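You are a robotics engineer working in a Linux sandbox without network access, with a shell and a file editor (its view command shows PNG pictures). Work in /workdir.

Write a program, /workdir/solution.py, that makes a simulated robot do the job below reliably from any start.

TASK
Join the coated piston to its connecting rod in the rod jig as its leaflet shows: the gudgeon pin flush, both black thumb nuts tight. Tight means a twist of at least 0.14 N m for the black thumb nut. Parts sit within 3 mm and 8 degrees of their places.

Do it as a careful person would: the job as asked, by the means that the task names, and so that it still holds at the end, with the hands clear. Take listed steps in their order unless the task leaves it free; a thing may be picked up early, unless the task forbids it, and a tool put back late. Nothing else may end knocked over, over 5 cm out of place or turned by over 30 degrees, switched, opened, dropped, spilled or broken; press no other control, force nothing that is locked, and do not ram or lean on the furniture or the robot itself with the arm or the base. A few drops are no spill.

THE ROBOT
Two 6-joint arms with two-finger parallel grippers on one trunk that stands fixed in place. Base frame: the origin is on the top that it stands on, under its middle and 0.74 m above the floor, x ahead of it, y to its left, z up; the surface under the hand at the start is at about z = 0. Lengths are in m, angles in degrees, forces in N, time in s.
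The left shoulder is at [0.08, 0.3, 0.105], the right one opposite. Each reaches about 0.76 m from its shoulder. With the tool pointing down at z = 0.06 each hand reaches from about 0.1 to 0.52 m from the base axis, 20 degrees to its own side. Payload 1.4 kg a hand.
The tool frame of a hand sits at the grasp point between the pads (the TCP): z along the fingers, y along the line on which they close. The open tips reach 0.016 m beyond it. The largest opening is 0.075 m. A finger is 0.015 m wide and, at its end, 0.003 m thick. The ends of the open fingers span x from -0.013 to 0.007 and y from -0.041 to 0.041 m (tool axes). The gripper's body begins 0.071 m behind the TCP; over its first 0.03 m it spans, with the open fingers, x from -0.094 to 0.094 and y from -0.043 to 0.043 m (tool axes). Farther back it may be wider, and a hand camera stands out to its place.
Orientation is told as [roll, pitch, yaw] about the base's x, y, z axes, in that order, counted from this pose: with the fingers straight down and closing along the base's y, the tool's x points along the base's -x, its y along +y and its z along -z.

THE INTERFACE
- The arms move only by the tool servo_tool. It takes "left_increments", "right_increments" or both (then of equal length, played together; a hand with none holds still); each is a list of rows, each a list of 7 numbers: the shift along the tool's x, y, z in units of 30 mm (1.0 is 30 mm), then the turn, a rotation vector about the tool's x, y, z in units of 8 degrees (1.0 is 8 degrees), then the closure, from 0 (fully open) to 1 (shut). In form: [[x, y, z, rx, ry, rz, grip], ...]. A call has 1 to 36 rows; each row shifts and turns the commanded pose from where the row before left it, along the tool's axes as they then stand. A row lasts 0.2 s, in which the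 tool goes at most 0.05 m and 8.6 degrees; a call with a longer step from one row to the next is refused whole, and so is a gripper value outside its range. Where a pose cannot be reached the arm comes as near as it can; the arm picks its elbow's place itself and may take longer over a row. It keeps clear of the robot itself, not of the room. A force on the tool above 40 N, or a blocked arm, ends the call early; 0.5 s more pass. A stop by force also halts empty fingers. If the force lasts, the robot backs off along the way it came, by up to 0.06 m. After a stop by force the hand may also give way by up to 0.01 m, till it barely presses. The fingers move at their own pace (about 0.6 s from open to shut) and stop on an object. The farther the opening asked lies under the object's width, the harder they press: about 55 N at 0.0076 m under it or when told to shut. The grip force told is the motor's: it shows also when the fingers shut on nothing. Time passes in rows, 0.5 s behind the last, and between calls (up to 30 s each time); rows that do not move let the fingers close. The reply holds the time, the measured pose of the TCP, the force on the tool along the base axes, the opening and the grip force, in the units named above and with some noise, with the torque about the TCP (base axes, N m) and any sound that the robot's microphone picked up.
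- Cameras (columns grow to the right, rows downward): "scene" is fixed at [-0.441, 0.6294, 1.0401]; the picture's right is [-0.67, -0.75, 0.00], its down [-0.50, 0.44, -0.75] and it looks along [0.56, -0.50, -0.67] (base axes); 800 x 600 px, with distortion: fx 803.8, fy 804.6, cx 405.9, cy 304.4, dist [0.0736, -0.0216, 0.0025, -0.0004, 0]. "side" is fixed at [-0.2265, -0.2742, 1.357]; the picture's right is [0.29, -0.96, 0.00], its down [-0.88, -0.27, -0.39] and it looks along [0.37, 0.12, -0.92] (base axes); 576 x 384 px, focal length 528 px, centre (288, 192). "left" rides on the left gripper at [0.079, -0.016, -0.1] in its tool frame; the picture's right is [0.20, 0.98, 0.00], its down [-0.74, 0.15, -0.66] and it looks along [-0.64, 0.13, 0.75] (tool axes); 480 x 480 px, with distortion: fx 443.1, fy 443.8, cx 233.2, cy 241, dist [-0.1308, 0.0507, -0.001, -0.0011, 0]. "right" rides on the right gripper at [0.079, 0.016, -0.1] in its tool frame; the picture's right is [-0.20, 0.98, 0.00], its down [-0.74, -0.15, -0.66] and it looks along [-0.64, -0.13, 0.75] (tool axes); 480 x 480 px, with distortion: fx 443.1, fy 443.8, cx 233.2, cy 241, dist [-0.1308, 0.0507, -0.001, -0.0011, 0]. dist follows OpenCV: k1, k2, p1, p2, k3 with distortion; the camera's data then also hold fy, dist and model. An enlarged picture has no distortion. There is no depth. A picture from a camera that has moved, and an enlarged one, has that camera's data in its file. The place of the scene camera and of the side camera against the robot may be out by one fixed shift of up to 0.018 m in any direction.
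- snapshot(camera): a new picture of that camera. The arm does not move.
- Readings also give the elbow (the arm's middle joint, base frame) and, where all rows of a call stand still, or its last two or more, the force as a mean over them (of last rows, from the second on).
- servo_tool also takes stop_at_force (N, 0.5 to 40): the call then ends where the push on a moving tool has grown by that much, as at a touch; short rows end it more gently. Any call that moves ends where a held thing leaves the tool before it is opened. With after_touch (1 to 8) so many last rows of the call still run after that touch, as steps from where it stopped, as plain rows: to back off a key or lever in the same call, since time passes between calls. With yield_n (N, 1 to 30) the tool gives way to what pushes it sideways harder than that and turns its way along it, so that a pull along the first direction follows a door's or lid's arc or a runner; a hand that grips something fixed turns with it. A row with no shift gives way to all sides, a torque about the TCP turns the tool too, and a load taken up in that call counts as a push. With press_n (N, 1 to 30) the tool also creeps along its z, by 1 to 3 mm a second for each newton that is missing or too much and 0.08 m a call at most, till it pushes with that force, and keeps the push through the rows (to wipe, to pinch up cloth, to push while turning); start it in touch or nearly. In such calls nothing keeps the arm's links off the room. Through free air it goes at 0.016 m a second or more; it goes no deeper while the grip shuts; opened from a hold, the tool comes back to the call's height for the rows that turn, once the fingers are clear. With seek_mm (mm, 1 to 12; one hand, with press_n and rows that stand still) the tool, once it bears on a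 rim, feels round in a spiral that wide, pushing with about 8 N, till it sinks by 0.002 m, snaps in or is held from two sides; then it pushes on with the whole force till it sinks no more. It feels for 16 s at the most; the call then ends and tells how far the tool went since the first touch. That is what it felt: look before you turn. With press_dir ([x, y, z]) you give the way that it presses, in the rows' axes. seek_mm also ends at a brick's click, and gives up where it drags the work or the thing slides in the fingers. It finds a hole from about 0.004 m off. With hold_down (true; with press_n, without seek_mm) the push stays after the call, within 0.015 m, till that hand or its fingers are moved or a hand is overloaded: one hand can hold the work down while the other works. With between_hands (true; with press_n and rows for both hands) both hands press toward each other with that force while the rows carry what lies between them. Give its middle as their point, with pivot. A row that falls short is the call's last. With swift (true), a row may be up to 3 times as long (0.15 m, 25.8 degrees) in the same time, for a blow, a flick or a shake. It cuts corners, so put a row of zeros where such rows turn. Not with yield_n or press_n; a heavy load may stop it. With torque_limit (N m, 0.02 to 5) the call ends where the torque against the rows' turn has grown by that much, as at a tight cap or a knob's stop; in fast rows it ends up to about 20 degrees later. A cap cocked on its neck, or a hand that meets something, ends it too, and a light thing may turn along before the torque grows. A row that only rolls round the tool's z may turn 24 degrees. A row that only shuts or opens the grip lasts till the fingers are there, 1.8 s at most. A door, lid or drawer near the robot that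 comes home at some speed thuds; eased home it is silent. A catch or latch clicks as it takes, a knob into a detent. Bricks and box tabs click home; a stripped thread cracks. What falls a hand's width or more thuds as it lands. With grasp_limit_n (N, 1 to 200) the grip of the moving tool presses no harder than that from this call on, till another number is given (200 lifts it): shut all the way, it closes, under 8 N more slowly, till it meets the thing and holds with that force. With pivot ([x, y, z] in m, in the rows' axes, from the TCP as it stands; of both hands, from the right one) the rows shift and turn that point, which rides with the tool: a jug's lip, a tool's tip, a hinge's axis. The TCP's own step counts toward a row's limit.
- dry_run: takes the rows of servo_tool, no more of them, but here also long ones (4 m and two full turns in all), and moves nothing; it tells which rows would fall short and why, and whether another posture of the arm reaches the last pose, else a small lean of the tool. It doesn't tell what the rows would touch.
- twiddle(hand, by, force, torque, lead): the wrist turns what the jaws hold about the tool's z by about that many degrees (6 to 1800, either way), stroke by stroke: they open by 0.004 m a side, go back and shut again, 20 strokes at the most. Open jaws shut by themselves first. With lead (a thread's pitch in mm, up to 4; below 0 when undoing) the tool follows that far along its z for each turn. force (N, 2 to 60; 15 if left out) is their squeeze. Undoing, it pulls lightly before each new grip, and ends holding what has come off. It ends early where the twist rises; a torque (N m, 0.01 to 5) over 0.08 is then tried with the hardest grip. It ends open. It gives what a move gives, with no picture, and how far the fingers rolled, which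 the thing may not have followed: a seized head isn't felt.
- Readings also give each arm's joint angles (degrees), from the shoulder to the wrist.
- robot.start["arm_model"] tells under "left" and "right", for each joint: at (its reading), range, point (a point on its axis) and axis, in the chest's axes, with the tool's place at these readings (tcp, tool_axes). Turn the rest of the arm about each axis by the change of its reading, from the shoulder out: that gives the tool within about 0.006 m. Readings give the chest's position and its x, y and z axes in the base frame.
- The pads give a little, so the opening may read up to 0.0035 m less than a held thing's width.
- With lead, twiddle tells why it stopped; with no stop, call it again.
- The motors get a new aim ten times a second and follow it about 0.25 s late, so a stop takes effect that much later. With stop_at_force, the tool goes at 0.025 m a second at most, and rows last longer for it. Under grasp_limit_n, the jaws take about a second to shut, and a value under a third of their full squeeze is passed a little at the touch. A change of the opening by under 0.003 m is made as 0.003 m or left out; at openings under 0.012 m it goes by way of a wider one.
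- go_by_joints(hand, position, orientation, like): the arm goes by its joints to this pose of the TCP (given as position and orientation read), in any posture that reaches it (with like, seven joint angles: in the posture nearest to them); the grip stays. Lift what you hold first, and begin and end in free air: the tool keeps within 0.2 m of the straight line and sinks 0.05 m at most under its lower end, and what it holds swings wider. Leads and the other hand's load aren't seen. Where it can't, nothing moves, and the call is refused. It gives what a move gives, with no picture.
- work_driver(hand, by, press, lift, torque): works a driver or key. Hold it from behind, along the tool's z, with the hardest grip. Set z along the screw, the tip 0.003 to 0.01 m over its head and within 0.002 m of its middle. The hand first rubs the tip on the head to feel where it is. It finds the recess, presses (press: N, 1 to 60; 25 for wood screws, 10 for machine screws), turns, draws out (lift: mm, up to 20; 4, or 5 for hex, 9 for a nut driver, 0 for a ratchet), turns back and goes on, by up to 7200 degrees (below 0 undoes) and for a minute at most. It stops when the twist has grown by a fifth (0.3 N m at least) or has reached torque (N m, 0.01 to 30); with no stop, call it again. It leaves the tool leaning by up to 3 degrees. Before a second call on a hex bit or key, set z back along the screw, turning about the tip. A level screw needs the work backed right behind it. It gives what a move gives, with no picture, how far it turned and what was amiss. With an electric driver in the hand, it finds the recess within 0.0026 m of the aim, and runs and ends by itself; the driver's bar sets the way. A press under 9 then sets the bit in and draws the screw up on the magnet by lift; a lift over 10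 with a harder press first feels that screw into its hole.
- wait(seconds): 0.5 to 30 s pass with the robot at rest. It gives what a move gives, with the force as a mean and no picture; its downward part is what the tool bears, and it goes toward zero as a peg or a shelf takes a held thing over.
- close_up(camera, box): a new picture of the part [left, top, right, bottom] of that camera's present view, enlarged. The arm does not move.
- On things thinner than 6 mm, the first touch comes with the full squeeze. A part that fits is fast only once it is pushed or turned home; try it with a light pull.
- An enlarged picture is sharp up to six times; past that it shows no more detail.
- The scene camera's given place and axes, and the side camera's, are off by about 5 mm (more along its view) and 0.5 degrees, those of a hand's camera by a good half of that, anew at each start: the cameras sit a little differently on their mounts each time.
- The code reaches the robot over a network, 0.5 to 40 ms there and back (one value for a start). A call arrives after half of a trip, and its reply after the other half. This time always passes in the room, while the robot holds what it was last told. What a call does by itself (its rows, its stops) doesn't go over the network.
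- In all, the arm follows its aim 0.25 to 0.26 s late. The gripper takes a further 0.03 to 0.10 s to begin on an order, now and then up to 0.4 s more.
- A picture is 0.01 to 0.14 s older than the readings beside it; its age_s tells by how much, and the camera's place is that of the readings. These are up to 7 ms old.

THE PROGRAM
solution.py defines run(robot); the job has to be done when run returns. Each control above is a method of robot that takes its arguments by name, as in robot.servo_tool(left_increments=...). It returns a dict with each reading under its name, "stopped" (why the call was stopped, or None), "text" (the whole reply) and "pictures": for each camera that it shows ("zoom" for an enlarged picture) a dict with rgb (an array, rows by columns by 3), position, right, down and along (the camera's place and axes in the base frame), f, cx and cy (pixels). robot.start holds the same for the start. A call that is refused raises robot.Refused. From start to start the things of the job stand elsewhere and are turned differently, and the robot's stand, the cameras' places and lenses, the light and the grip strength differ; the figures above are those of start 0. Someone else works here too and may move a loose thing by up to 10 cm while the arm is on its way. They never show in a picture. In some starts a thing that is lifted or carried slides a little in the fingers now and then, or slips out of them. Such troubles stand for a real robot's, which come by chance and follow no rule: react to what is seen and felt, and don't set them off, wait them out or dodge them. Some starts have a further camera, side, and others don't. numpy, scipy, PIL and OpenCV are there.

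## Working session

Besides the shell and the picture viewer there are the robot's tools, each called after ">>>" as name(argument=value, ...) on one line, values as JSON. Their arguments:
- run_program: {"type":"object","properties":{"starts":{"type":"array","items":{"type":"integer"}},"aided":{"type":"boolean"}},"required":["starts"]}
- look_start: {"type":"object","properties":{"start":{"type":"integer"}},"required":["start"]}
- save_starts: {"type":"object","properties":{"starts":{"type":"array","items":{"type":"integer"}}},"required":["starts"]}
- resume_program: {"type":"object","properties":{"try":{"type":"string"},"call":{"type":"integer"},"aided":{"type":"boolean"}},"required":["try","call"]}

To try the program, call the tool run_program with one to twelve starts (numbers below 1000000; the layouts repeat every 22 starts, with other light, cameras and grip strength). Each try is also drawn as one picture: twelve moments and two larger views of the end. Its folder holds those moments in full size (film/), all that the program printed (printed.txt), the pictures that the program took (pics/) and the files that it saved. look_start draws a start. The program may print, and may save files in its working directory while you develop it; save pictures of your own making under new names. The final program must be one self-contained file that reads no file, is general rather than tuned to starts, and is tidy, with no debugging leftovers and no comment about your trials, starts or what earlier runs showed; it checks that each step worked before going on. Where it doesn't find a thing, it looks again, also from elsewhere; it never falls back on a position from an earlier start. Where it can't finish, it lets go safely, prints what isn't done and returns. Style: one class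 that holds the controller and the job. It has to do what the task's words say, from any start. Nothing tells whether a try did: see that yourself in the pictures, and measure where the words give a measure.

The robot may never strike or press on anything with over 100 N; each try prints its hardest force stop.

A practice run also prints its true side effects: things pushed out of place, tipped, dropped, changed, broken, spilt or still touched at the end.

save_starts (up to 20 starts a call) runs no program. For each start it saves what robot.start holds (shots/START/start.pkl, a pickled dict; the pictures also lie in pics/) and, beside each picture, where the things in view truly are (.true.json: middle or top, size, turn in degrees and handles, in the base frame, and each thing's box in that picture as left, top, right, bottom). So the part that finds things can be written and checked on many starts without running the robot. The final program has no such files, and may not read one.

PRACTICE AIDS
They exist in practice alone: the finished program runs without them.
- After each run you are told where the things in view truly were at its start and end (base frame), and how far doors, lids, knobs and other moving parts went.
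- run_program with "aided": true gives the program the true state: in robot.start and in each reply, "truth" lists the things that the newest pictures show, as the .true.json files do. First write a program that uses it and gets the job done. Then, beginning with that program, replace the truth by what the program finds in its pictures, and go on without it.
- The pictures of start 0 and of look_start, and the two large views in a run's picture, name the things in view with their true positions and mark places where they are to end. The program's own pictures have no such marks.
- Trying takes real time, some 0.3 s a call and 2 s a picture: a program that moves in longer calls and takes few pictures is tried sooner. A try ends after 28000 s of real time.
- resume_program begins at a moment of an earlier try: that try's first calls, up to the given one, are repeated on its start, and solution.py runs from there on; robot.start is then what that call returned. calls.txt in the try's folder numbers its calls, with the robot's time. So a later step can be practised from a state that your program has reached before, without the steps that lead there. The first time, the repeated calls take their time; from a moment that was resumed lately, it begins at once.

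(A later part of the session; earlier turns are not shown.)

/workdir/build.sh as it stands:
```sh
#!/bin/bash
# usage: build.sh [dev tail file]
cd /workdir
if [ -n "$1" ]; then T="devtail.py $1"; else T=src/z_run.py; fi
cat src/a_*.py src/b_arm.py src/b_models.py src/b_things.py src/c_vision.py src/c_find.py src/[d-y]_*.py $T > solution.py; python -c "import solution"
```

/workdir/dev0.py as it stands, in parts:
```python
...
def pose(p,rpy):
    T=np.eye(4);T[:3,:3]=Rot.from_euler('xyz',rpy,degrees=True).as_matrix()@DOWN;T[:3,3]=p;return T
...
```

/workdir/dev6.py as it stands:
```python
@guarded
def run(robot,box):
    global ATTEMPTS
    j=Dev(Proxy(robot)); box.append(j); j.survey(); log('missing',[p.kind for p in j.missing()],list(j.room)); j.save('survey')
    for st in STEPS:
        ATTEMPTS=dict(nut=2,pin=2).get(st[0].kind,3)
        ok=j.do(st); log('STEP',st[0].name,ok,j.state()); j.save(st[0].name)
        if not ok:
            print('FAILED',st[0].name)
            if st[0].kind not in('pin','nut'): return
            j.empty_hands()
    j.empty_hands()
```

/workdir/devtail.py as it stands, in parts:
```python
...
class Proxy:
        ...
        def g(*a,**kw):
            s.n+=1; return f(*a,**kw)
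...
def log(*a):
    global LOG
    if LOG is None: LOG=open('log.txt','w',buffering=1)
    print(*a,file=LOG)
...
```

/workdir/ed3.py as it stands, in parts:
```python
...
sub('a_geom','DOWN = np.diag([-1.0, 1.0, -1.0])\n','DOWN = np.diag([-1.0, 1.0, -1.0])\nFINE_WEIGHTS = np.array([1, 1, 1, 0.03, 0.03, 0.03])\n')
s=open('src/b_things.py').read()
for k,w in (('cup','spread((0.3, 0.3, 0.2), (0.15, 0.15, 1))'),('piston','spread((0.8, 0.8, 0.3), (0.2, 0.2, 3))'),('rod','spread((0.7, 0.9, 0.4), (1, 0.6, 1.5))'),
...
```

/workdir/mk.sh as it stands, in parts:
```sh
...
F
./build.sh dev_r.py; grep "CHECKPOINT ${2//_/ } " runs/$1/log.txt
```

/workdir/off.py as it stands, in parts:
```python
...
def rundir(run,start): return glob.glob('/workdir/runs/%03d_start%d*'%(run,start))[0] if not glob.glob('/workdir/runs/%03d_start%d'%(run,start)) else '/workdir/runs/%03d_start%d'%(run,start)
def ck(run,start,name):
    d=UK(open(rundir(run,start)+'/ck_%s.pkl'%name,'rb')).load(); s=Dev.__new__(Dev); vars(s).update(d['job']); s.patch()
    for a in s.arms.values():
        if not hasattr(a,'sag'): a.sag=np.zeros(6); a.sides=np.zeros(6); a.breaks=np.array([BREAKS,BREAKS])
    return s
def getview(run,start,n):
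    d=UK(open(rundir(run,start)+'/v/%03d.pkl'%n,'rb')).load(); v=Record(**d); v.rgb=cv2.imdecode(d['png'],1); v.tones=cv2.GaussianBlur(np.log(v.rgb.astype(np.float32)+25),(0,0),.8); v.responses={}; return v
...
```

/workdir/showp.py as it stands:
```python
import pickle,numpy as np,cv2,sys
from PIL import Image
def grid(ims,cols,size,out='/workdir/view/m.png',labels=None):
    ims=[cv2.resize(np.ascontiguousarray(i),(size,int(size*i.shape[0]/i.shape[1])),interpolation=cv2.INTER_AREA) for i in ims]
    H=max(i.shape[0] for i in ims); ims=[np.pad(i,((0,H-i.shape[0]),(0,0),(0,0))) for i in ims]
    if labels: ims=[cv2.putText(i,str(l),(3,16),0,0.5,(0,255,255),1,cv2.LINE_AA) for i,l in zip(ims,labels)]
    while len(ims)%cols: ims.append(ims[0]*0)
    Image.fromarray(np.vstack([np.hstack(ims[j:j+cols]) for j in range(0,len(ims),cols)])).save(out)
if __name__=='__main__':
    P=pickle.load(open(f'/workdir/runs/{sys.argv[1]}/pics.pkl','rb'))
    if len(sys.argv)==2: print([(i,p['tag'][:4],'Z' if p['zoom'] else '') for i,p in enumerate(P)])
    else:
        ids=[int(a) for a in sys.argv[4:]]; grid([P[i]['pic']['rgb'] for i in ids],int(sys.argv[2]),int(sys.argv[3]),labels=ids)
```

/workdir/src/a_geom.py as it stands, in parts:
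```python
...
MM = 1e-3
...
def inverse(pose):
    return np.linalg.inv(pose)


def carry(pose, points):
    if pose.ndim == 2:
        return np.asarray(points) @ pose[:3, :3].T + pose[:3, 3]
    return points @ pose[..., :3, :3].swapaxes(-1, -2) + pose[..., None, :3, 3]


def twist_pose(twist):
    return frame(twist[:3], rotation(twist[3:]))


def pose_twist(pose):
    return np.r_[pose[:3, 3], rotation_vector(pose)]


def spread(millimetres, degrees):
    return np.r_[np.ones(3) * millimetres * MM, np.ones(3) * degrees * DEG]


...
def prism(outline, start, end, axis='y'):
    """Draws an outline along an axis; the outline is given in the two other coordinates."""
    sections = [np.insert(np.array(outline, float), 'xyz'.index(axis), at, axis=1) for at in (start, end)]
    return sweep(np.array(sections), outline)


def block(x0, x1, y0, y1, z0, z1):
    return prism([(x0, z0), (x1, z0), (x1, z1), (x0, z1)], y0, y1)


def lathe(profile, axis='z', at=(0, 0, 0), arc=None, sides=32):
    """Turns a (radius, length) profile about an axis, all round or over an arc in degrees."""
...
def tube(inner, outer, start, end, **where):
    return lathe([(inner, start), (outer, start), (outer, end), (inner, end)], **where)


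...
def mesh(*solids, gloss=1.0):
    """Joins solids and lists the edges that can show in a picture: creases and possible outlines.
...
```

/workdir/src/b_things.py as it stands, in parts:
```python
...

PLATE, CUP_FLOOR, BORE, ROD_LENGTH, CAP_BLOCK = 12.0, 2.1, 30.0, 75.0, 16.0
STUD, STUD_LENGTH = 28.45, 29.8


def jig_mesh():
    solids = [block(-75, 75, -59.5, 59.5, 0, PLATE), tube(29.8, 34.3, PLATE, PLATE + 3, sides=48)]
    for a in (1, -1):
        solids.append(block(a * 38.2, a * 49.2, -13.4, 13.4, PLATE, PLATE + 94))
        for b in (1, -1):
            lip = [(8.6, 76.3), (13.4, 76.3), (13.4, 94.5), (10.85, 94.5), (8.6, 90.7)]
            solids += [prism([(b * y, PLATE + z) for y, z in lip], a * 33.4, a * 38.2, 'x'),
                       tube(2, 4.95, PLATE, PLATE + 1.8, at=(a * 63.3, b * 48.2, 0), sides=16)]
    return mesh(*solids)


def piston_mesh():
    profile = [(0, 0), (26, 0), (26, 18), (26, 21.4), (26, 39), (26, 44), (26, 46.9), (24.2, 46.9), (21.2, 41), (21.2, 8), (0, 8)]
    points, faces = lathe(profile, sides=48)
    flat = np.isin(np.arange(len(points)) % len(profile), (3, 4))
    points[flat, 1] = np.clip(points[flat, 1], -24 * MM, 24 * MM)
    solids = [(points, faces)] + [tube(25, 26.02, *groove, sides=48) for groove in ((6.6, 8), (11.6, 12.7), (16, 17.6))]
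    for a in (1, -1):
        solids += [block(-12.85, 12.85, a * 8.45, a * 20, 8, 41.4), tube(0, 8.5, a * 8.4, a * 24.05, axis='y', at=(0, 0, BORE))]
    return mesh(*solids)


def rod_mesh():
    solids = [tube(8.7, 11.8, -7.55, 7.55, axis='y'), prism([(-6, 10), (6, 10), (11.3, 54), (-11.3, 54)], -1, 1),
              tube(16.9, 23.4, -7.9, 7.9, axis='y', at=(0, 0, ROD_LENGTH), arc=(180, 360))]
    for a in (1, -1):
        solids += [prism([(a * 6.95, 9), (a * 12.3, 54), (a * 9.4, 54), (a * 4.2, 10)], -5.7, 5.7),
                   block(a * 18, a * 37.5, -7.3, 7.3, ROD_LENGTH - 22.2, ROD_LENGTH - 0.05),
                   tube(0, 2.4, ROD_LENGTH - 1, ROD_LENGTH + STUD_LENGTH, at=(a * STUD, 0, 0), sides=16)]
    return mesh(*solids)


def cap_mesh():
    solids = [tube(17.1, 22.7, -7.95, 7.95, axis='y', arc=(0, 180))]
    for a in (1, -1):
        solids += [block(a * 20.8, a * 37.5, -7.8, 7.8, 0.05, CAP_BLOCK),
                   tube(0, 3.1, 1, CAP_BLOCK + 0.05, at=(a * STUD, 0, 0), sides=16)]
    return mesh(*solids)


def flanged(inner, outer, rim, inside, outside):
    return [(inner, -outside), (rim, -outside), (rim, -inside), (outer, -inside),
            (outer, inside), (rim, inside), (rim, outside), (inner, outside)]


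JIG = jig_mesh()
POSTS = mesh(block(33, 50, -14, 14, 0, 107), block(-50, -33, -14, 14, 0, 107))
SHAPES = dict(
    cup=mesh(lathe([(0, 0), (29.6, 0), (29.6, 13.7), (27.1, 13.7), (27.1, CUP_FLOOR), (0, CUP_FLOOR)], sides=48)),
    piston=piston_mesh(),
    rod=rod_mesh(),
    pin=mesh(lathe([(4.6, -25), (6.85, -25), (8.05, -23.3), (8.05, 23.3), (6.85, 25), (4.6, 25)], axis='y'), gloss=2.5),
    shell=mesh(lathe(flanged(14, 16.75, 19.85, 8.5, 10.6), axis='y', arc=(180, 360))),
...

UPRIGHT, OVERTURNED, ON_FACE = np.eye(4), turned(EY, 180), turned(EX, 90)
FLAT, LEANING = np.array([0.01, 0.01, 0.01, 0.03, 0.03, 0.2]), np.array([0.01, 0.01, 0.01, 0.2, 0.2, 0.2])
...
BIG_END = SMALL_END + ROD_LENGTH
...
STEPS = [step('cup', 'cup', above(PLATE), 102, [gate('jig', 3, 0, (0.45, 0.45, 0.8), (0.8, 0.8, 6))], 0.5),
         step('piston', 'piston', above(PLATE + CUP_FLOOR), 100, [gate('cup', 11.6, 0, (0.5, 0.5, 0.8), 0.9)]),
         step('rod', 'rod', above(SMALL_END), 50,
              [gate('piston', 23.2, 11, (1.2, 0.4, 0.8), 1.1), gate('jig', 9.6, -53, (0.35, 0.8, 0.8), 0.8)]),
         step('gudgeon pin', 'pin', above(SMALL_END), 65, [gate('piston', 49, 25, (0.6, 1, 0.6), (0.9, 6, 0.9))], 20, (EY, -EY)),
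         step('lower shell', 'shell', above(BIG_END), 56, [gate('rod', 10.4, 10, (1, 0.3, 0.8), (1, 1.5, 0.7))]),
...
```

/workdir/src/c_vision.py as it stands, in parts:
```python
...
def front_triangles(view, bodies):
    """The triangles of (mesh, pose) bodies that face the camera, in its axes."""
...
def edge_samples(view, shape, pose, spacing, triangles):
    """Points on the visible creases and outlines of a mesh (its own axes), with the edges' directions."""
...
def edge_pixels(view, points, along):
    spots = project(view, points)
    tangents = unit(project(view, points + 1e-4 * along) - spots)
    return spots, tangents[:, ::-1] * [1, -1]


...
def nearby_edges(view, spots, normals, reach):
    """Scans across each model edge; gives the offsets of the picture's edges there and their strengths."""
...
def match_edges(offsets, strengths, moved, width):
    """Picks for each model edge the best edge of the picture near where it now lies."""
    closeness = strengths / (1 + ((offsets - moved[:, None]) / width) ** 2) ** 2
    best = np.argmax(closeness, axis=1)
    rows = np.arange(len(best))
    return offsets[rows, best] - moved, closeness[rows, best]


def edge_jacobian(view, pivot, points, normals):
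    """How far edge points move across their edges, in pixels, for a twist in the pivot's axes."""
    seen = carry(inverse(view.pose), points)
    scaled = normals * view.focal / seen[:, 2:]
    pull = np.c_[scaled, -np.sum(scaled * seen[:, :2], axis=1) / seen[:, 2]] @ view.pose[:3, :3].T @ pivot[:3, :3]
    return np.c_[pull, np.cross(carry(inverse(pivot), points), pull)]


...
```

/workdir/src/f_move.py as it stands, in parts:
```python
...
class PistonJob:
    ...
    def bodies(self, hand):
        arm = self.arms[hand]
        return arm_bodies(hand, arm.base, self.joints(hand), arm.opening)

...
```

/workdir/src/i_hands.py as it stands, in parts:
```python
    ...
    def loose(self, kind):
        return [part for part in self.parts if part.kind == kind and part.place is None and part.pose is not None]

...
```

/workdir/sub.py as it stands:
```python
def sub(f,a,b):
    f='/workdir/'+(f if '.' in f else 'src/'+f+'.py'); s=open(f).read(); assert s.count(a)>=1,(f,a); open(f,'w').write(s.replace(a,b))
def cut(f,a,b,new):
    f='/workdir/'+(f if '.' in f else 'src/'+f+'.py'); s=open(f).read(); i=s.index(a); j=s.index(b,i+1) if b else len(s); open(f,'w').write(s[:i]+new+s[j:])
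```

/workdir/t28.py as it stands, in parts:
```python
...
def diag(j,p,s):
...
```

```bash
cd /workdir; cat > ba.py <<'EOF'
from off import *
import re
def b_jig(g):
    P=12.
    solids = [block(-g.px, g.px, -g.py, g.py, P-g.pt, P), tube(g.ri, g.ro, P, P + g.rh, sides=48)]
    for a in (1, -1):
        solids.append(block(a * g.x0, a * g.x1, -g.wy, g.wy, P, P + g.top))
        for b in (1, -1):
            lip = [(g.ly, g.l0), (g.wy, g.l0), (g.wy, g.l1), (g.lc, g.l1), (g.ly, g.l2)]
            solids += [prism([(b * y, P + z) for y, z in lip], a * g.lx, a * g.x0, 'x'),
                       tube(2, g.sr, P, P + g.sh, at=(a * g.sx, b * g.sy, 0), sides=16)]
    return mesh(*solids)
p_jig=dict(px=75,py=59.5,pt=9.5,ri=29.8,ro=34.3,rh=3,x0=38.2,x1=49.2,wy=13.4,top=94,ly=8.6,l0=76.3,l1=94.5,lc=10.85,l2=90.7,lx=33.4,sr=4.95,sh=1.8,sx=63.3,sy=48.2)
def b_piston(g):
    profile = [(0, 0), (g.r, 0), (g.r, g.f0), (g.r, g.f1), (g.r, g.f2), (g.r, g.f3), (g.r, g.h), (g.ri, g.h), (21.2, 41), (21.2, 8), (0, 8)]
    points, faces = lathe(profile, sides=48)
    flat = np.isin(np.arange(len(points)) % len(profile), (3, 4))&(np.abs(points[:,1])>.92*g.r*MM)
    points[flat, 1] = np.sign(points[flat, 1])*g.fy*MM
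    solids = [(points, faces)] + [tube(g.r-1, g.r+.02, *groove, sides=48) for groove in ((g.g0,g.g1), (g.g2,g.g3), (g.g4,g.g5))]
    for a in (1, -1):
        solids += [block(-g.bx, g.bx, a * g.by, a * 20, 8, g.bh), tube(0, g.br, a * (g.by-.05), a * (g.fy+.05), axis='y', at=(0, 0, g.bz))]
    return mesh(*solids)
p_piston=dict(r=26,f0=18,f1=21.4,f2=39,f3=44,h=46.9,ri=24.2,fy=24,g0=6.6,g1=8,g2=11.6,g3=12.7,g4=16,g5=17.6,bx=12.85,by=8.45,bh=41.4,br=8.5,bz=30)
def b_rod(g):
    solids = [tube(8.7, 11.8, -7.55, 7.55, axis='y'), prism([(-6, 10), (6, 10), (11.3, 54), (-11.3, 54)], -1, 1),
              tube(g.bi, g.bo, -g.bw, g.bw, axis='y', at=(0, 0, 75), arc=(180, 360))]
    for a in (1, -1):
        solids += [prism([(a * g.w0, 9), (a * g.w1, 54), (a * (g.w1-g.fl), 54), (a * (g.w0-g.fl), 10)], -g.fw, g.fw),
                   block(a * g.k0, a * g.k1, -g.kw, g.kw, 75 - g.kh, 75 - 0.05),
                   tube(0, g.tr, 74, 75 + g.th, at=(a * g.tx, 0, 0), sides=16)]
    return mesh(*solids)
p_rod=dict(bi=16.9,bo=23.4,bw=7.9,w0=6.95,w1=12.3,fl=2.85,fw=5.7,k0=18,k1=37.5,kw=7.3,kh=22.2,tr=2.4,th=29.8,tx=28.45)
def b_cap(g):
    solids = [tube(g.bi, g.bo, -g.bw, g.bw, axis='y', arc=(0, 180))]
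    for a in (1, -1):
        solids += [block(a * g.k0, a * g.k1, -g.kw, g.kw, 0.05, g.kh), tube(0, g.hr, 1, g.kh + 0.05, at=(a * g.tx, 0, 0), sides=16)]
    return mesh(*solids)
p_cap=dict(bi=17.1,bo=22.7,bw=7.95,k0=20.8,k1=37.5,kw=7.8,kh=16,hr=3.1,tx=28.45)
def b_cup(g): return mesh(lathe([(0,0),(g.ro,0),(g.ro,g.h),(g.ri,g.h),(g.ri,g.f),(0,g.f)],sides=48))
p_cup=dict(ro=29.6,ri=27.1,h=13.7,f=2.1)
def b_pin(g): return mesh(lathe([(g.ri,-g.w),(g.rt,-g.w),(g.ro,g.c-g.w),(g.ro,g.w-g.c),(g.rt,g.w),(g.ri,g.w)],axis='y'))
p_pin=dict(ri=4.6,ro=8.05,rt=6.85,c=1.7,w=25)
def b_shell(g): return mesh(lathe(flanged(g.ri,g.ro,g.rf,g.wi,g.w),axis='y',arc=(180,360)))
p_shell=dict(ri=14,ro=16.75,rf=19.85,wi=8.5,w=10.6)
def b_spool(g): return mesh(lathe(flanged(0,g.ro,g.rf,g.wi,g.w),axis='y'))
p_spool=dict(ro=13.8,rf=16.35,wi=11.35,w=15.5)
def b_nut(g): return mesh(lathe([(g.ri,0),(g.rn,0),(g.rn,g.hn),(g.ro,g.hn),(g.ro,g.h-g.c),(g.rt,g.h),(g.ri,g.h)]))
p_nut=dict(ri=2.9,rn=5.1,hn=8.8,ro=10.1,c=1.1,rt=9.25,h=19.9)
KS='jig piston rod cap cup pin shell spool nut'.split()
Bd={k:globals()['b_'+k] for k in KS}; PR={k:dict(globals()['p_'+k]) for k in KS}; PR0={k:dict(v) for k,v in PR.items()}
kindof={id(JIG):'jig',**{id(m):k for k,m in SHAPES.items()}}
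V=[]; poses={}
for rs in sys.argv[1:]:
    run,start=map(int,rs.split(':')); stage=0; static=False; last={}
    for l in open(rundir(run,start)+'/log.txt'):
        if l.startswith('TROUBLE') or l.startswith('PICK nut far'): break
        if l.startswith(' thread') or l.startswith(' PUSH') or l.startswith('joints'): static=False
        m=re.match(r'  grip \w+ ([\d.]+)',l)
        if m and not static and float(m.group(1))>12 or l.startswith('STEP') and not static: static=True; stage+=1
        m=re.match(r'  #(\d+) (\w)',l)
        if m and static:
            v=getview(run,start,int(m.group(1))); J=[T for sh,T in v.things if sh is JIG][0]
            if not any(k=='jig' and r for k,r,*_ in v.drawn): continue
            key=(v.camera,stage)
            if key in last and np.linalg.norm(last[key]-v.pose[:3,3])<.012: continue
            last[key]=v.pose[:3,3]; Ji=inverse(J)
            v.bodies=[]; v.screens=[(sh,Ji@T) for sh,T in v.screens]; seen=[(sh,v.pose@T) for k,r,s,sh,T in v.drawn if r]
            for i,(sh,T) in enumerate(v.things):
                L=Ji@T; k=kindof[id(sh)]; ok=any(a is sh for a,b in seen)
                placed=k=='jig' or any(st[0].kind==k and np.linalg.norm(L[:3,3]-st[0].place[:3,3])<.004 and L[2,2]*st[0].place[2,2]>0 or st[0].kind==k and k in('pin','spool') and np.linalg.norm(L[:3,3]-st[0].place[:3,3])<.004 for st in STEPS)
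                if ok and placed: pid=None if k=='jig' else (run,start,stage,i,k); v.bodies.append((k,pid)); poses.setdefault(pid,np.eye(4) if k=='jig' else L)
                else: v.screens.append((sh,L))
            v.pose=Ji@v.pose; v.pose0=v.pose; del v.rgb,v.png; V.append(v)
print(len(V),'views',len(poses),'poses')
idx={}; n=0
for k in KS:
    for p in PR[k]: idx[k,p]=n; n+=1
NP=n
for pid in poses:
    if pid: idx[pid]=n; n+=6
for v in V: v.i=n; n+=6
pose0=dict(poses)
for reach in (6,5,4,3,3,3):
    M={k:Bd[k](Record(**PR[k])) for k in KS}; D={k:[(Bd[k](Record(**{**PR[k],p:PR[k][p]+.01})).points-M[k].points)/.01 for p in PR[k]] for k in KS}
    rows=[]
    for v in V:
        B=[(M[k],poses[pid]) for k,pid in v.bodies]; tr=front_triangles(v,B+v.screens)
        for (k,pid),(m,T) in zip(v.bodies,B):
            s=edge_samples(v,m,T,5,tr)
            if len(s.points)<10: continue
            P=carry(T,s.points); spots,nrm=edge_pixels(v,P,s.along@T[:3,:3].T); o,st=nearby_edges(v,spots,nrm,reach); Jp=edge_jacobian(v,T,P,nrm); Jc=-edge_jacobian(v,np.eye(4),P,nrm)
            Jd=np.array([np.sum(Jp[:,:3]*(d[s.edges[:,0]]*(1-s.share)+d[s.edges[:,1]]*s.share),axis=1) for d in D[k]]).T
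            cols=np.r_[[idx[k,p] for p in PR[k]],v.i+np.arange(6),idx[pid]+np.arange(6) if pid else []].astype(int)
            rows.append((k,cols,np.c_[Jd,Jc,Jp] if pid else np.c_[Jd,Jc],o,st))
    sig=np.ones(n); x0=np.zeros(n)
    for k in KS:
        for p in PR[k]: sig[idx[k,p]]=.3; x0[idx[k,p]]=PR[k][p]-PR0[k][p]
    sig[idx['jig','px']]=1e-4
    for pid in poses:
        if pid: sig[idx[pid]:idx[pid]+6]=spread(1,1); x0[idx[pid]:idx[pid]+6]=pose_twist(inverse(pose0[pid])@poses[pid])
    for v in V: sig[v.i:v.i+6]=spread(3,2); x0[v.i:v.i+6]=pose_twist(v.pose@inverse(v.pose0))
    step=np.zeros(n)
    for w in np.geomspace(reach*.7,max(reach*.3,1.),4):
        H=np.diag(1/sig**2); b=-(x0+step)/sig**2; sc={}
        for k,cols,J,o,st in rows:
            gaps,wt=match_edges(o,st,J@step[cols],w); W=J.T*wt/max(2,w)**2; H[np.ix_(cols,cols)]+=W@J; b[cols]+=W@gaps; sc.setdefault(k,[]).append(wt)
        step+=np.linalg.solve(H,b)
    for k in KS:
        for p in PR[k]: PR[k][p]+=step[idx[k,p]]
    for pid in poses:
        if pid: poses[pid]=poses[pid]@twist_pose(step[idx[pid]:idx[pid]+6])
    for v in V: v.pose=twist_pose(step[v.i:v.i+6])@v.pose
    print(reach,{k:'%.2f'%np.concatenate(x).mean() for k,x in sc.items()})
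sd=np.sqrt(np.diag(np.linalg.inv(H)))
for k in KS: print(k,' '.join('%s=%.2f%s'%(p,PR[k][p],'?' if sd[idx[k,p]]>.1 else '') for p in PR[k]))
G={}
for pid,T in poses.items():
    if pid: G.setdefault((pid[0],pid[1],pid[3],pid[4]),[]).append((T[2,3]*1e3-12+75*(pid[4]=='rod')*T[2,2],sd[idx[pid]+2]))
for k,x in G.items(): print(k,' '.join('%.2f'%a for a,b in x))
EOF
time python ba.py 25:5 25:6 25:4 25:3 24:5 24:3 24:4
```

```text
207 views 70 poses
6 {'jig': '0.62', 'cup': '0.62', 'piston': '0.54', 'rod': '0.46', 'shell': '0.61', 'spool': '0.60', 'cap': '0.45', 'nut': '0.27'}
5 {'jig': '0.59', 'cup': '0.62', 'piston': '0.52', 'rod': '0.46', 'shell': '0.60', 'spool': '0.64', 'cap': '0.47', 'nut': '0.30'}
4 {'jig': '0.55', 'cup': '0.57', 'piston': '0.48', 'rod': '0.42', 'shell': '0.57', 'spool': '0.62', 'cap': '0.44', 'nut': '0.30'}
3 {'jig': '0.52', 'cup': '0.54', 'piston': '0.44', 'rod': '0.39', 'shell': '0.54', 'spool': '0.59', 'cap': '0.40', 'nut': '0.30'}
3 {'jig': '0.52', 'cup': '0.54', 'piston': '0.44', 'rod': '0.40', 'shell': '0.54', 'spool': '0.59', 'cap': '0.41', 'nut': '0.31'}
3 {'jig': '0.52', 'cup': '0.54', 'piston': '0.44', 'rod': '0.40', 'shell': '0.54', 'spool': '0.59', 'cap': '0.40', 'nut': '0.32'}
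jig px=75.00 py=59.93 pt=8.89 ri=29.63 ro=34.18 rh=3.17 x0=38.07 x1=49.19 wy=13.45 top=94.61 ly=8.51 l0=76.89 l1=94.96 lc=10.85 l2=90.78? lx=33.29 sr=4.94 sh=2.05 sx=63.32 sy=48.24
piston r=26.09 f0=18.07? f1=21.44? f2=38.98? f3=43.87? h=46.79 ri=23.92 fy=24.01 g0=6.61? g1=8.01? g2=11.26? g3=12.31? g4=16.43? g5=18.16? bx=12.79 by=8.26 bh=41.51? br=8.43 bz=30.32?
rod bi=16.82 bo=23.23 bw=7.87 w0=6.79 w1=12.17 fl=3.06 fw=5.57 k0=17.23 k1=37.07 kw=7.73 kh=21.81 tr=2.48 th=29.47 tx=28.19
cap bi=17.00? bo=22.68 bw=8.03 k0=20.72 k1=37.30 kw=7.77 kh=16.08 hr=3.12 tx=28.22?
cup ro=29.24 ri=26.77 h=13.84? f=2.16?
pin ri=4.60? ro=8.05? rt=6.85? c=1.70? w=25.00?
shell ri=13.89 ro=16.64 rf=19.69 wi=8.42 w=10.49
spool ro=13.69 rf=16.21 wi=11.21 w=15.38
nut ri=2.83 rn=4.99 hn=8.88? ro=10.03 c=1.06 rt=9.15 h=19.86?
(25, 5, 1, 'cup') 0.47 0.37 0.36 0.54 0.00 0.16 0.46
(25, 5, 2, 'piston') 1.93 1.72 1.73 2.04 1.77 2.15 1.93 1.98 2.12
(25, 5, 3, 'rod') 106.43 105.96 106.15 106.23 106.17 106.28 106.41 106.09
(25, 5, 4, 'shell') 105.60 105.57 105.62 105.87 105.07
(25, 5, 6, 'spool') 105.18 105.10 105.14 104.42
(25, 5, 5, 'shell') 105.87 105.82 104.88
(25, 5, 7, 'cap') 105.98 105.32
(25, 5, 10, 'nut') 124.62 125.35
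(25, 6, 1, 'cup') 3.19 0.52 0.37 0.25
(25, 6, 2, 'piston') 1.86 1.77
(25, 6, 3, 'rod') 106.35
(25, 4, 1, 'cup') 0.46 0.45
(25, 4, 2, 'piston') 1.87
(25, 3, 1, 'cup') 0.50 0.45 0.28
(25, 3, 2, 'piston') 1.91 1.90
(25, 3, 3, 'rod') 109.74
(24, 5, 1, 'cup') 0.44
(24, 3, 1, 'cup') 0.51 0.34 0.47
(24, 3, 2, 'piston') 1.79 1.91
(24, 3, 3, 'rod') 106.37
(24, 4, 1, 'cup') 0.48 0.49 0.63
(24, 4, 2, 'piston') 1.84 2.05
(24, 4, 3, 'rod') 106.45
real	0m19.851s
user	0m34.090s
sys	0m0.603s
```

```bash
cd /workdir; python - <<'EOF'
s=open('ba.py').read()
s=s.replace("tube(8.7, 11.8, -7.55, 7.55, axis='y')","tube(g.si, g.so, -g.sw, g.sw, axis='y', at=(0,0,75-g.L))").replace("p_rod=dict(","p_rod=dict(L=74.3,si=8.6,so=11.7,sw=7.5,")
s=s.replace("""    for l in open(rundir(run,start)+'/log.txt'):
""","""    L_=open(rundir(run,start)+'/log.txt').readlines(); held=None; pair=0
    for li,l in enumerate(L_):
        if l.startswith('PICK'): held=l.split()[1]
        if l.startswith('STEP'): held=None
        if not l.startswith('  #') and not l.startswith(' watcher'): pair+=1
        paired=l.startswith('  #') and '[' in l and any(o.startswith('  #') and '[' in o and o.split()[1]!=l.split()[1] for o in L_[li-1:li+2:2])
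""")
s=s.replace("        if m and static:\n            v=","        if m and (static or paired and held):\n            v=")
s=s.replace("if key in last and np.linalg.norm(last[key]-v.pose[:3,3])<.012: continue","if key in last and np.linalg.norm(last[key]-v.pose[:3,3])<.012 and not(paired and held and pair%2): continue")
s=s.replace("                if ok and placed: pid=","""                if ok and paired and held==k and (not placed or not static) and np.linalg.norm(L[:2,3])<.09 and L[2,3]>.011 and any(a is sh and np.linalg.norm(b[:3,3]-T[:3,3])<.003 for a,b in seen[-1:]): pid=(run,start,pair,i,k,'h'); v.bodies.append((k,pid)); poses.setdefault(pid,L)
                elif ok and placed and (static or k=='jig'): pid=""")
s=s.replace("    if pid: G.setdefault","    if pid and len(pid)==5: G.setdefault").replace("sig[idx[pid]:idx[pid]+6]=spread(1,1)","sig[idx[pid]:idx[pid]+6]=spread(2,2)").replace("sig[idx[k,p]]=.3","sig[idx[k,p]]=.5")
open('ba.py','w').write(s)
EOF
time python ba.py 25:5 25:6 25:4 25:3 24:5 24:3 24:4 25:1 25:9| cut -c1-250 | tail -n +7 | head -20
```

```text
3 {'jig': '0.51', 'cup': '0.48', 'piston': '0.43', 'rod': '0.43', 'pin': '0.65', 'shell': '0.53', 'spool': '0.54', 'cap': '0.39', 'nut': '0.37'}
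jig px=75.00 py=59.95 pt=8.94 ri=29.63 ro=34.22 rh=3.16 x0=38.15 x1=49.24 wy=13.46 top=94.62 ly=8.52 l0=76.92 l1=94.96 lc=10.87 l2=90.97 lx=33.39 sr=4.94 sh=1.99 sx=63.44 sy=48.30
piston r=26.07 f0=18.45 f1=20.69 f2=38.88 f3=41.18 h=46.10 ri=23.99 fy=24.11 g0=6.44 g1=7.87 g2=11.31 g3=12.47 g4=15.61 g5=17.33 bx=12.83 by=8.27 bh=40.78 br=8.44 bz=29.64
rod L=74.30? si=8.82? so=11.75 sw=7.80 bi=16.83 bo=23.22 bw=7.88 w0=6.74 w1=12.14 fl=3.01 fw=5.79 k0=17.61 k1=36.90 kw=7.76 kh=21.51 tr=2.49 th=29.56 tx=28.23
cap bi=17.20? bo=22.43 bw=7.96 k0=20.76 k1=37.32 kw=7.79 kh=15.70 hr=3.15 tx=28.33
cup ro=29.24 ri=26.78 h=13.86 f=2.30
pin ri=4.74 ro=8.25 rt=7.08 c=1.50 w=24.40?
shell ri=13.89 ro=16.58 rf=19.69 wi=8.44 w=10.48
spool ro=13.67 rf=16.20 wi=11.23 w=15.40
nut ri=2.88 rn=5.18 hn=8.75 ro=10.06 c=1.08 rt=9.22 h=19.78
(25, 5, 1, 'cup') 0.46 0.27 0.35 0.46 0.01 1.35 1.32
(25, 5, 2, 'piston') 2.67 2.37 2.46 2.83 2.34 2.73 2.63 2.71 2.81
(25, 5, 3, 'rod') 106.21 106.29 106.15 106.29 106.22 106.34 106.46 106.21
(25, 5, 4, 'shell') 105.63 105.62 105.60 105.85 104.54
(25, 5, 6, 'spool') 105.24 105.21 105.24 104.64
(25, 5, 5, 'shell') 105.97 105.81 105.12
(25, 5, 7, 'cap') 106.36 105.79
(25, 5, 10, 'nut') 124.75 125.53
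(25, 6, 1, 'cup') 3.00 0.46 0.41 0.29
(25, 6, 2, 'piston') 2.67 2.30
real	1m30.615s
user	2m15.065s
sys	0m5.239s
```

```bash
cd /workdir; cp -r src src_ctx7
python - <<'EOF'
from sub import *
f='src/b_things.py'
sub(f,"PLATE, CUP_FLOOR, BORE, ROD_LENGTH, CAP_BLOCK = 12.0, 2.1, 30.0, 75.0, 16.0\nSTUD, STUD_LENGTH = 28.45, 29.8","PLATE, CUP_FLOOR, BORE, ROD_LENGTH, CAP_BLOCK = 9.0, 2.25, 29.6, 74.0, 15.85\nSTUD, STUD_LENGTH = 28.25, 29.55")
cut(f,"def jig_mesh():","def flanged(",'''def jig_mesh():
    solids = [block(-75, 75, -60, 60, 0, PLATE), tube(29.65, 34.2, PLATE, PLATE + 3.15, sides=48)]
    for a in (1, -1):
        solids.append(block(a * 38.15, a * 49.2, -13.45, 13.45, PLATE, PLATE + 94.6))
        for b in (1, -1):
            lip = [(8.5, 76.9), (13.45, 76.9), (13.45, 95), (10.85, 95), (8.5, 90.9)]
            solids += [prism([(b * y, PLATE + z) for y, z in lip], a * 33.35, a * 38.15, 'x'),
                       tube(2, 4.95, PLATE, PLATE + 2, at=(a * 63.4, b * 48.3, 0), sides=16)]
    return mesh(*solids)


def piston_mesh():
    profile = [(0, 0), (26.05, 0), (26.05, 18.4), (26.05, 20.7), (26.05, 38.8), (26.05, 41.5), (26.05, 46.1), (24, 46.1),
               (21.2, 40.4), (21.2, 8), (0, 8)]
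    points, faces = lathe(profile, sides=48)
    flat = np.isin(np.arange(len(points)) % len(profile), (3, 4))
    points[flat, 1] = np.clip(points[flat, 1], -24.05 * MM, 24.05 * MM)
    solids = [(points, faces)] + [tube(25, 26.07, *groove, sides=48) for groove in ((6.45, 7.85), (11.3, 12.45), (15.6, 17.3))]
    for a in (1, -1):
        solids += [block(-12.8, 12.8, a * 8.3, a * 20, 8, 40.8), tube(0, 8.45, a * 8.25, a * 24.1, axis='y', at=(0, 0, BORE))]
    return mesh(*solids)


def rod_mesh():
    solids = [tube(8.65, 11.7, -7.7, 7.7, axis='y'), prism([(-5.8, 10), (5.8, 10), (11.1, 53), (-11.1, 53)], -1, 1),
              tube(16.8, 23.2, -7.9, 7.9, axis='y', at=(0, 0, ROD_LENGTH), arc=(180, 360))]
    for a in (1, -1):
        solids += [prism([(a * 6.8, 8.5), (a * 12.15, 53), (a * 9.15, 53), (a * 3.9, 9.5)], -5.7, 5.7),
                   block(a * 17.6, a * 37, -7.75, 7.75, ROD_LENGTH - 21.6, ROD_LENGTH - 0.05),
                   tube(0, 2.5, ROD_LENGTH - 1, ROD_LENGTH + STUD_LENGTH, at=(a * STUD, 0, 0), sides=16)]
    return mesh(*solids)


def cap_mesh():
    solids = [tube(17, 22.5, -7.95, 7.95, axis='y', arc=(0, 180))]
    for a in (1, -1):
        solids += [block(a * 20.7, a * 37.25, -7.8, 7.8, 0.05, CAP_BLOCK),
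                   tube(0, 3.1, 1, CAP_BLOCK + 0.05, at=(a * STUD, 0, 0), sides=16)]
    return mesh(*solids)


''')
cut(f,"POSTS = mesh(","UPRIGHT, OVERTURNED, ON_FACE =",'''POSTS = mesh(block(33, 50, -14, 14, 0, 104), block(-50, -33, -14, 14, 0, 104))
SHAPES = dict(
    cup=mesh(lathe([(0, 0), (29.25, 0), (29.25, 13.85), (26.8, 13.85), (26.8, CUP_FLOOR), (0, CUP_FLOOR)], sides=48)),
    piston=piston_mesh(),
    rod=rod_mesh(),
    pin=mesh(lathe([(4.65, -24.5), (6.9, -24.5), (8.1, -23), (8.1, 23), (6.9, 24.5), (4.65, 24.5)], axis='y'), gloss=2.5),
    shell=mesh(lathe(flanged(13.9, 16.6, 19.7, 8.45, 10.5), axis='y', arc=(180, 360))),
    spool=mesh(lathe(flanged(0, 13.7, 16.2, 11.2, 15.4), axis='y')),
    cap=cap_mesh(),
    nut=mesh(lathe([(2.85, 0), (5.1, 0), (5.1, 8.75), (10.05, 8.75), (10.05, 18.7), (9.2, 19.8), (2.85, 19.8)])))

''')
EOF
cat sub.py; sed -n 115,150p src/c_find.py; grep -n "TROUBLE\|PICK" runs/025_start{0,7,6,3}/log.txt | cut -c1-175
```

```text
def sub(f,a,b):
    f='/workdir/'+(f if '.' in f else 'src/'+f+'.py'); s=open(f).read(); assert s.count(a)>=1,(f,a); open(f,'w').write(s.replace(a,b))
def cut(f,a,b,new):
    f='/workdir/'+(f if '.' in f else 'src/'+f+'.py'); s=open(f).read(); i=s.index(a); j=s.index(b,i+1) if b else len(s); open(f,'w').write(s[:i]+new+s[j:])
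def colour_match(view, likeness, shape, pose, known):
    """Of a shape in a view: the share that shows, how much it has a colour, and how much its surroundings have."""
    inside = silhouette(view, [(shape, pose)])
    around = widened(inside, 5 * MM * pixels_per_metre(view, carry(pose, shape.middle))) & ~widened(inside, 1.5)
    spots = project(view, carry(pose, shape.points))
    framed = ((spots > 0) & (spots < view.size)).all(1).mean()
    shown = inside & ~known
    return (framed * shown.sum() / (inside.sum() + 1), likeness[shown].sum() / (shown.sum() + 1),
            likeness[around & ~known].sum() / (around.sum() + 1))


def lying_poses(kind, rests, spot):
    """The poses, unlike each other, that a part can have at a spot of the table."""
    poses = []
    for rest in rests:
        spins = np.isclose((rest @ KINDS[kind].alike @ inverse(rest))[:, 2, 2], 1).sum()
        poses += [on_table(SHAPES[kind], turned(EZ, yaw) @ rest, spot) for yaw in range(0, 360 // spins, 15)]
    return poses


def lowered(view, shape, pose, floor=0.0):
    """Slides a part along the line of sight till it touches a floor."""
    ray = carry(pose, shape.middle) - view.pose[:3, 3]
    return frame(ray / ray[2] * (floor - carry(pose, shape.points)[:, 2].min())) @ pose


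def part_fit(view, kind, poses, reach, keep):
    """The best fit of a kind of part to a prepared view, with how much of it shows and how its colour agrees."""
    shape, likeness = SHAPES[kind], view.colours[KINDS[kind].colour]
    fits = search(view, shape, poses, [], KINDS[kind].slack, reach, keep)
    for result in fits:
        result.shown, result.colour, around = colour_match(view, likeness, shape, result.pose, view.known)
        result.kind, result.merit = kind, result.score * np.sqrt(result.shown) * (result.colour - around + 0.3)
    return max(fits, key=lambda each: each.merit)


runs/025_start0/log.txt:3:PICK cup cup right 17.8 at [303.28  71.58   0.14] tilts [14, 15] tcp [-2.67  0.   21.95] z [ 0.26  0.   -0.97] x [-0.97  0.   -0.26] way [0. 0. 1.] c
runs/025_start0/log.txt:34:TROUBLE the cup has slid in the fingers
runs/025_start0/log.txt:41:PICK cup cup right 17.8 at [309.59  72.34   0.02] tilts [14, 15] tcp [-2.67  0.   21.95] z [ 0.26  0.   -0.97] x [-0.97  0.   -0.26] way [0. 0. 1.] 
runs/025_start0/log.txt:94:PICK piston piston right 21.5 at [149.43 130.36   0.22] tilts [15, 15] tcp [-4.01  0.   46.38] z [ 0.26  0.   -0.97] x [-0.97  0.   -0.26] way [0. 0
runs/025_start0/log.txt:169:PICK rod rod left 13.8 at [386.45  76.52   7.66] tilts [5, 95] tcp [ 0.   10.   89.11] z [ 0.   -1.    0.09] x [ 0.   -0.09 -1.  ] way [0. 0. 1.] c
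runs/025_start0/log.txt:260:PICK pin gudgeon pin left 17.6 at [ 131.03 -189.44    8.84] tilts [43, 45] tcp [ 0.   25.28  7.28] z [ 0.   -0.71 -0.71] x [ 0.    0.71 -0.71] way 
runs/025_start0/log.txt:284:TROUBLE the pin has slid in the fingers
runs/025_start7/log.txt:3:PICK cup cup right 17.8 at [265.99  59.55   0.06] tilts [14, 15] tcp [-2.67  0.   21.95] z [ 0.26  0.   -0.97] x [-0.97  0.   -0.26] way [0. 0. 1.] c
runs/025_start7/log.txt:34:TROUBLE the cup has slid in the fingers
runs/025_start7/log.txt:41:TROUBLE no way was found to take the cup
runs/025_start7/log.txt:44:TROUBLE no way was found to take the cup
runs/025_start6/log.txt:3:PICK cup cup right 17.8 at [153.45 -97.94   0.05] tilts [14, 15] tcp [-2.67  0.   21.95] z [ 0.26  0.   -0.97] x [-0.97  0.   -0.26] way [0. 0. 1.] c
runs/025_start6/log.txt:50:PICK piston piston left 20.7 at [231.81 147.48   0.53] tilts [29, 30] tcp [-4.75  0.   45.22] z [ 0.5   0.   -0.87] x [-0.87  0.   -0.5 ] way [0. 0.
runs/025_start6/log.txt:105:PICK rod rod left 17.7 at [305.38  51.42   9.17] tilts [1, 90] tcp [ 0.  10.3 90. ] z [ 0. -1.  0.] x [ 0. -0. -1.] way [0. 0. 1.] cpu 50
runs/025_start6/log.txt:177:TROUBLE no way was found to take the gudgeon pin
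runs/025_start6/log.txt:180:TROUBLE no way was found to take the gudgeon pin
runs/025_start6/log.txt:186:PICK shell lower shell right 19.5 at [ 394.3  -355.6    19.85] tilts [25, 23] tcp [ 9.27  0.   -0.75] z [ 0.42  0.   -0.91] x [-0.91  0.   -0.42] w
runs/025_start6/log.txt:235:PICK spool journal right 21.5 at [ 414.57 -133.     16.39] tilts [4, 25] tcp [-4.54  0.    2.63] z [ 0.42  0.   -0.91] x [-0.91  0.   -0.42] way [0
runs/025_start6/log.txt:285:PICK shell upper shell right 12.7 at [ 298.35 -192.04    0.68] tilts [28, 30] tcp [ 15.65   0.   -26.52] z [-0.5   0.    0.87] x [0.87 0.   0.5 ] w
runs/025_start6/log.txt:339:PICK cap cap right 19.0 at [ 394.86 -229.89    0.11] tilts [29, 28] tcp [22.85  0.   19.92] z [ 0.5   0.   -0.87] x [-0.87  0.   -0.5 ] way [0. 0. 
runs/025_start6/log.txt:423:PICK nut near nut right 13.6 at [ 293.3  -374.28    0.04] tilts [9, 8] tcp [-0.53 -0.53 18.23] z [ 0.12  0.12 -0.98] x [-0.7  -0.7  -0.17] way [0. 
runs/025_start6/log.txt:476:TROUBLE the near nut does not sit right
runs/025_start6/log.txt:483:PICK nut near nut right 12.5 at [271.66 -86.61 134.15] tilts [16, 8] tcp [-0.53 -0.53 18.23] z [ 0.12  0.12 -0.98] x [-0.7  -0.7  -0.17] way [0. 0.
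runs/025_start6/log.txt:562:TROUBLE the nut has slid in the fingers
runs/025_start3/log.txt:3:PICK cup cup right 17.8 at [174.7  -21.55   0.06] tilts [14, 15] tcp [-2.67  0.   21.95] z [ 0.26  0.   -0.97] x [-0.97  0.   -0.26] way [0. 0. 1.] c
runs/025_start3/log.txt:59:PICK piston piston left 18.4 at [290.89 183.43   0.14] tilts [44, 45] tcp [-7.28  0.   50.28] z [ 0.71  0.   -0.71] x [-0.71  0.   -0.71] way [0. 0.
runs/025_start3/log.txt:114:PICK rod RELAY left 17.9 at [384.81 112.35   7.71] tilts [5, 5] tcp [ 0.   10.26 29.1 ] z [ 0.   -1.    0.09] x [ 0.   -0.09 -1.  ] way None cpu 41
runs/025_start3/log.txt:128:PICK rod rod left 19.2 at [155.    56.67  10.21] tilts [4, 85] tcp [ 0.    8.53 90.73] z [ 0.   -1.   -0.09] x [ 0.    0.09 -1.  ] way [0. 0. 1.] c
runs/025_start3/log.txt:215:TROUBLE the rod does not sit right
runs/025_start3/log.txt:222:PICK rod rod right 21.0 at [ 329.23 -116.76   46.47] tilts [30, 30] tcp [-0.   -4.75 95.22] z [ 0.    0.5  -0.87] x [-0.   -0.87 -0.5 ] way [0. 0. 
runs/025_start3/log.txt:323:TROUBLE the rod did not go in
```

```bash
cd /workdir; sed -n 185,221p runs/025_start3/log.txt | cut -c1-150; ./build.sh dev6.py; cat > t56.py <<'EOF'
from off import *
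j=ck(25,6,'rod'); p=j.loose('pin')[0]; print(j.jig.pose[:3,3]*1e3,'pin',(inverse(j.jig.pose)@p.pose)[:3,3]*1e3,p.pose[:3,1])
for q in j.parts: print(q.kind,(inverse(j.jig.pose)@q.pose)[:3,3]*1e3)
print({k:(inverse(j.jig.pose)@v[1])[:3,3]*1e3 for k,v in j.room.items()})
EOF
python t56.py
```

```text
 watcher True az -148 el 22 d 218
  #142 l [ 0.71  0.16 15.81 |-0.24  0.87 -0.01]  jig 72/322 0.2 rod 71/500 0.2
  #143 r [ 0.72  0.12 15.91 |-0.21  0.83 -0.28]  jig 62/490 2.6 cup 70/69 1.3 pis 62/252 1.8 rod 64/450 1.9
 thread jig 9.6
  settle False 8 4.1 -> [-0.13 -0.77 -2.42 | 0.77 -0.02  0.80] F [-0.2, 0.8, -2.1]
  #144 l [-0.02  0.42 14.34 |-0.92  0.00 -0.79]  jig 74/351 0.8 rod 71/496 0.1
  #145 r [ 0.03  0.29 14.45 |-0.92  0.03 -0.89]  jig 62/553 0.2 cup 66/69 2.4 pis 62/245 0.7 rod 64/446 0.5
  settle False 1 3.4 -> [-0.93  0.38 -3.14 | 0.86  0.29  0.51] F [0.3, 0.6, -2.7]
  #146 l [ 1.05 -0.46 14.36 |-0.83 -0.27 -0.49]  jig 73/354 0.1 rod 72/496 0.0
  #147 r [ 1.07 -0.50 14.44 |-0.82 -0.24 -0.54]  jig 62/549 0.1 cup 67/66 0.4 pis 61/242 0.4 rod 65/455 0.1
  settle False 8 3.6 -> [-0.19 -0.09 -0.31 | 0.17 -0.07  0.56] F [0.7, 1.3, -3.9]
  #148 l [-0.20  0.05 11.10 |-0.08  0.08 -0.54]  jig 74/385 0.8 rod 72/487 0.1
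  #149 r [-0.19 -0.01 11.06 |-0.07  0.05 -0.56]  jig 61/559 0.1 cup 70/66 1.1 pis 63/257 0.3 rod 65/434 0.4
  settle True 6 3.9 -> [-0.28  0.27 -0.51 |-0.19 -0.33  0.39] F [0.4, 0.9, -3.2]
  #150 l [ 0.37 -0.20  7.59 | 0.23  0.38 -0.32]  jig 75/408 0.5 rod 71/474 0.0
  #151 r [ 0.36 -0.13  7.57 | 0.15  0.34 -0.34]  jig 64/554 0.0 cup 70/68 0.4 pis 62/256 0.5 rod 63/416 0.3
 through
  settle True 1 4.0 -> [-0.08  0.43 -0.69 |-0.39 -0.65  0.38] F [1.6, 0.2, -2.8]
  #152 l [ 0.28 -0.22  4.25 | 0.37  0.64 -0.28]  jig 74/428 0.6 rod 71/470 0.0
  #153 r [ 0.26 -0.13  4.25 | 0.37  0.63 -0.35]  jig 63/557 0.0 cup 70/69 0.1 pis 60/257 0.3 rod 62/392 0.2
  settle False 8 3.3 -> [-0.06  0.27 -1.38 |-0.49 -0.41  0.63] F [1.5, -0.9, -1.5]
  #154 l [ 0.22 -0.25  2.42 | 0.52  0.36 -0.65]  jig 75/439 0.3 rod 71/472 0.0
  #155 r [ 0.21 -0.16  2.41 | 0.58  0.37 -0.66]  jig 63/557 0.2 cup 70/69 0.2 pis 62/258 0.2 rod 61/390 0.3
  grip left 67.7 -> 67.4 0.1
  #156 l [ 1.01 -3.06  2.58 | 0.70  0.17  0.13]  jig 55/77 1.0 rod 75/239 3.7
  #157 r [ 0.39 -0.40  2.27 | 0.91  0.23 -0.25]  jig 62/554 0.1 cup 72/69 0.3 pis 59/253 0.4 rod 60/421 2.9
 watcher True az -71 el 53 d 182
 watcher True az 113 el 51 d 200
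  #158 l [ 0.15 -0.50  2.33 | 0.77  0.23 -0.23]  jig 66/637 3.3 cup 70/85 2.8 pis 59/395 0.9 rod 60/476 2.3
  #159 r [ 0.13 -0.50  2.32 | 0.74  0.27 -0.22]  jig 64/587 3.5 cup 68/98 1.6 pis 58/399 1.5 rod 55/458 1.7
TROUBLE the rod does not sit right
REGROUP rod
 watcher True az -81 el 53 d 191
 watcher True az 101 el 45 d 198
  #160 l [ 0.05 -0.98  2.06 |-0.05  0.03  0.12]  jig 69/628 2.7 cup 59/92 1.0 pis 57/391 0.9 rod 60/449 0.9
  #161 r [ 0.13 -0.59  2.37 | 0.13  0.21 -0.14]  jig 62/629 2.0 cup 68/92 1.3 pis 56/405 0.6 rod 56/450 1.0
regrouped; missing []
[304.38 -88.31   0.  ] pin [181.58  82.56   9.55] [-0.02  1.   -0.07]
cup [-0.12  0.36 12.33]
piston [ 0.13 -0.38 13.71]
rod [-0.52 -0.21 43.08]
shell [  91.35 -266.8    19.85]
shell [  -5.47 -103.76    0.68]
spool [110.43 -44.1   16.39]
cap [  91.24 -141.09    0.11]
pin [181.58  82.56   9.55]
nut [ 43.1  -72.92   0.05]
nut [  -9.54 -286.02    0.04]
{'furniture': array([0., 0., 0.]), 'leaflet': array([0., 0., 0.]), 'tray': array([ -82.37, -202.39,    0.61])}
```

```bash
cd /workdir; cat > t57.py <<'EOF'
from off import *
prev=0
for n in range(1,40):
    try: v=getview(25,6,n)
    except Exception as e: continue
    k=len(v.things)
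    if k!=prev: print(n,v.camera,[ [a for a,b in SHAPES.items() if len(b.points)==len(sh.points)] for sh,T in v.things][-1],k,[ (T[:3,3]*1e3).round() for sh,T in v.things if abs(T[0,3]-.486)<.01])
    prev=k
EOF
python t57.py
```

```text
1 scene [] 1 []
4 left ['cup'] 2 []
5 left ['shell'] 3 []
8 left ['nut'] 4 []
14 left ['nut'] 5 []
15 left ['nut'] 6 []
26 right ['nut'] 7 []
27 right ['nut'] 8 []
30 right ['nut'] 9 []
37 right ['nut'] 10 []
```

```bash
cd /workdir; cat > t57.py <<'EOF'
from off import *
for n in range(1,60):
    v=getview(25,6,n)
    if any(abs(T[0,3]-.486)<.01 for sh,T in v.things): print(n,v.camera); break
grid([getview(25,6,k).rgb for k in (1,n-1,n)],3,420)
EOF
python t57.py
```

```text
51 right
```

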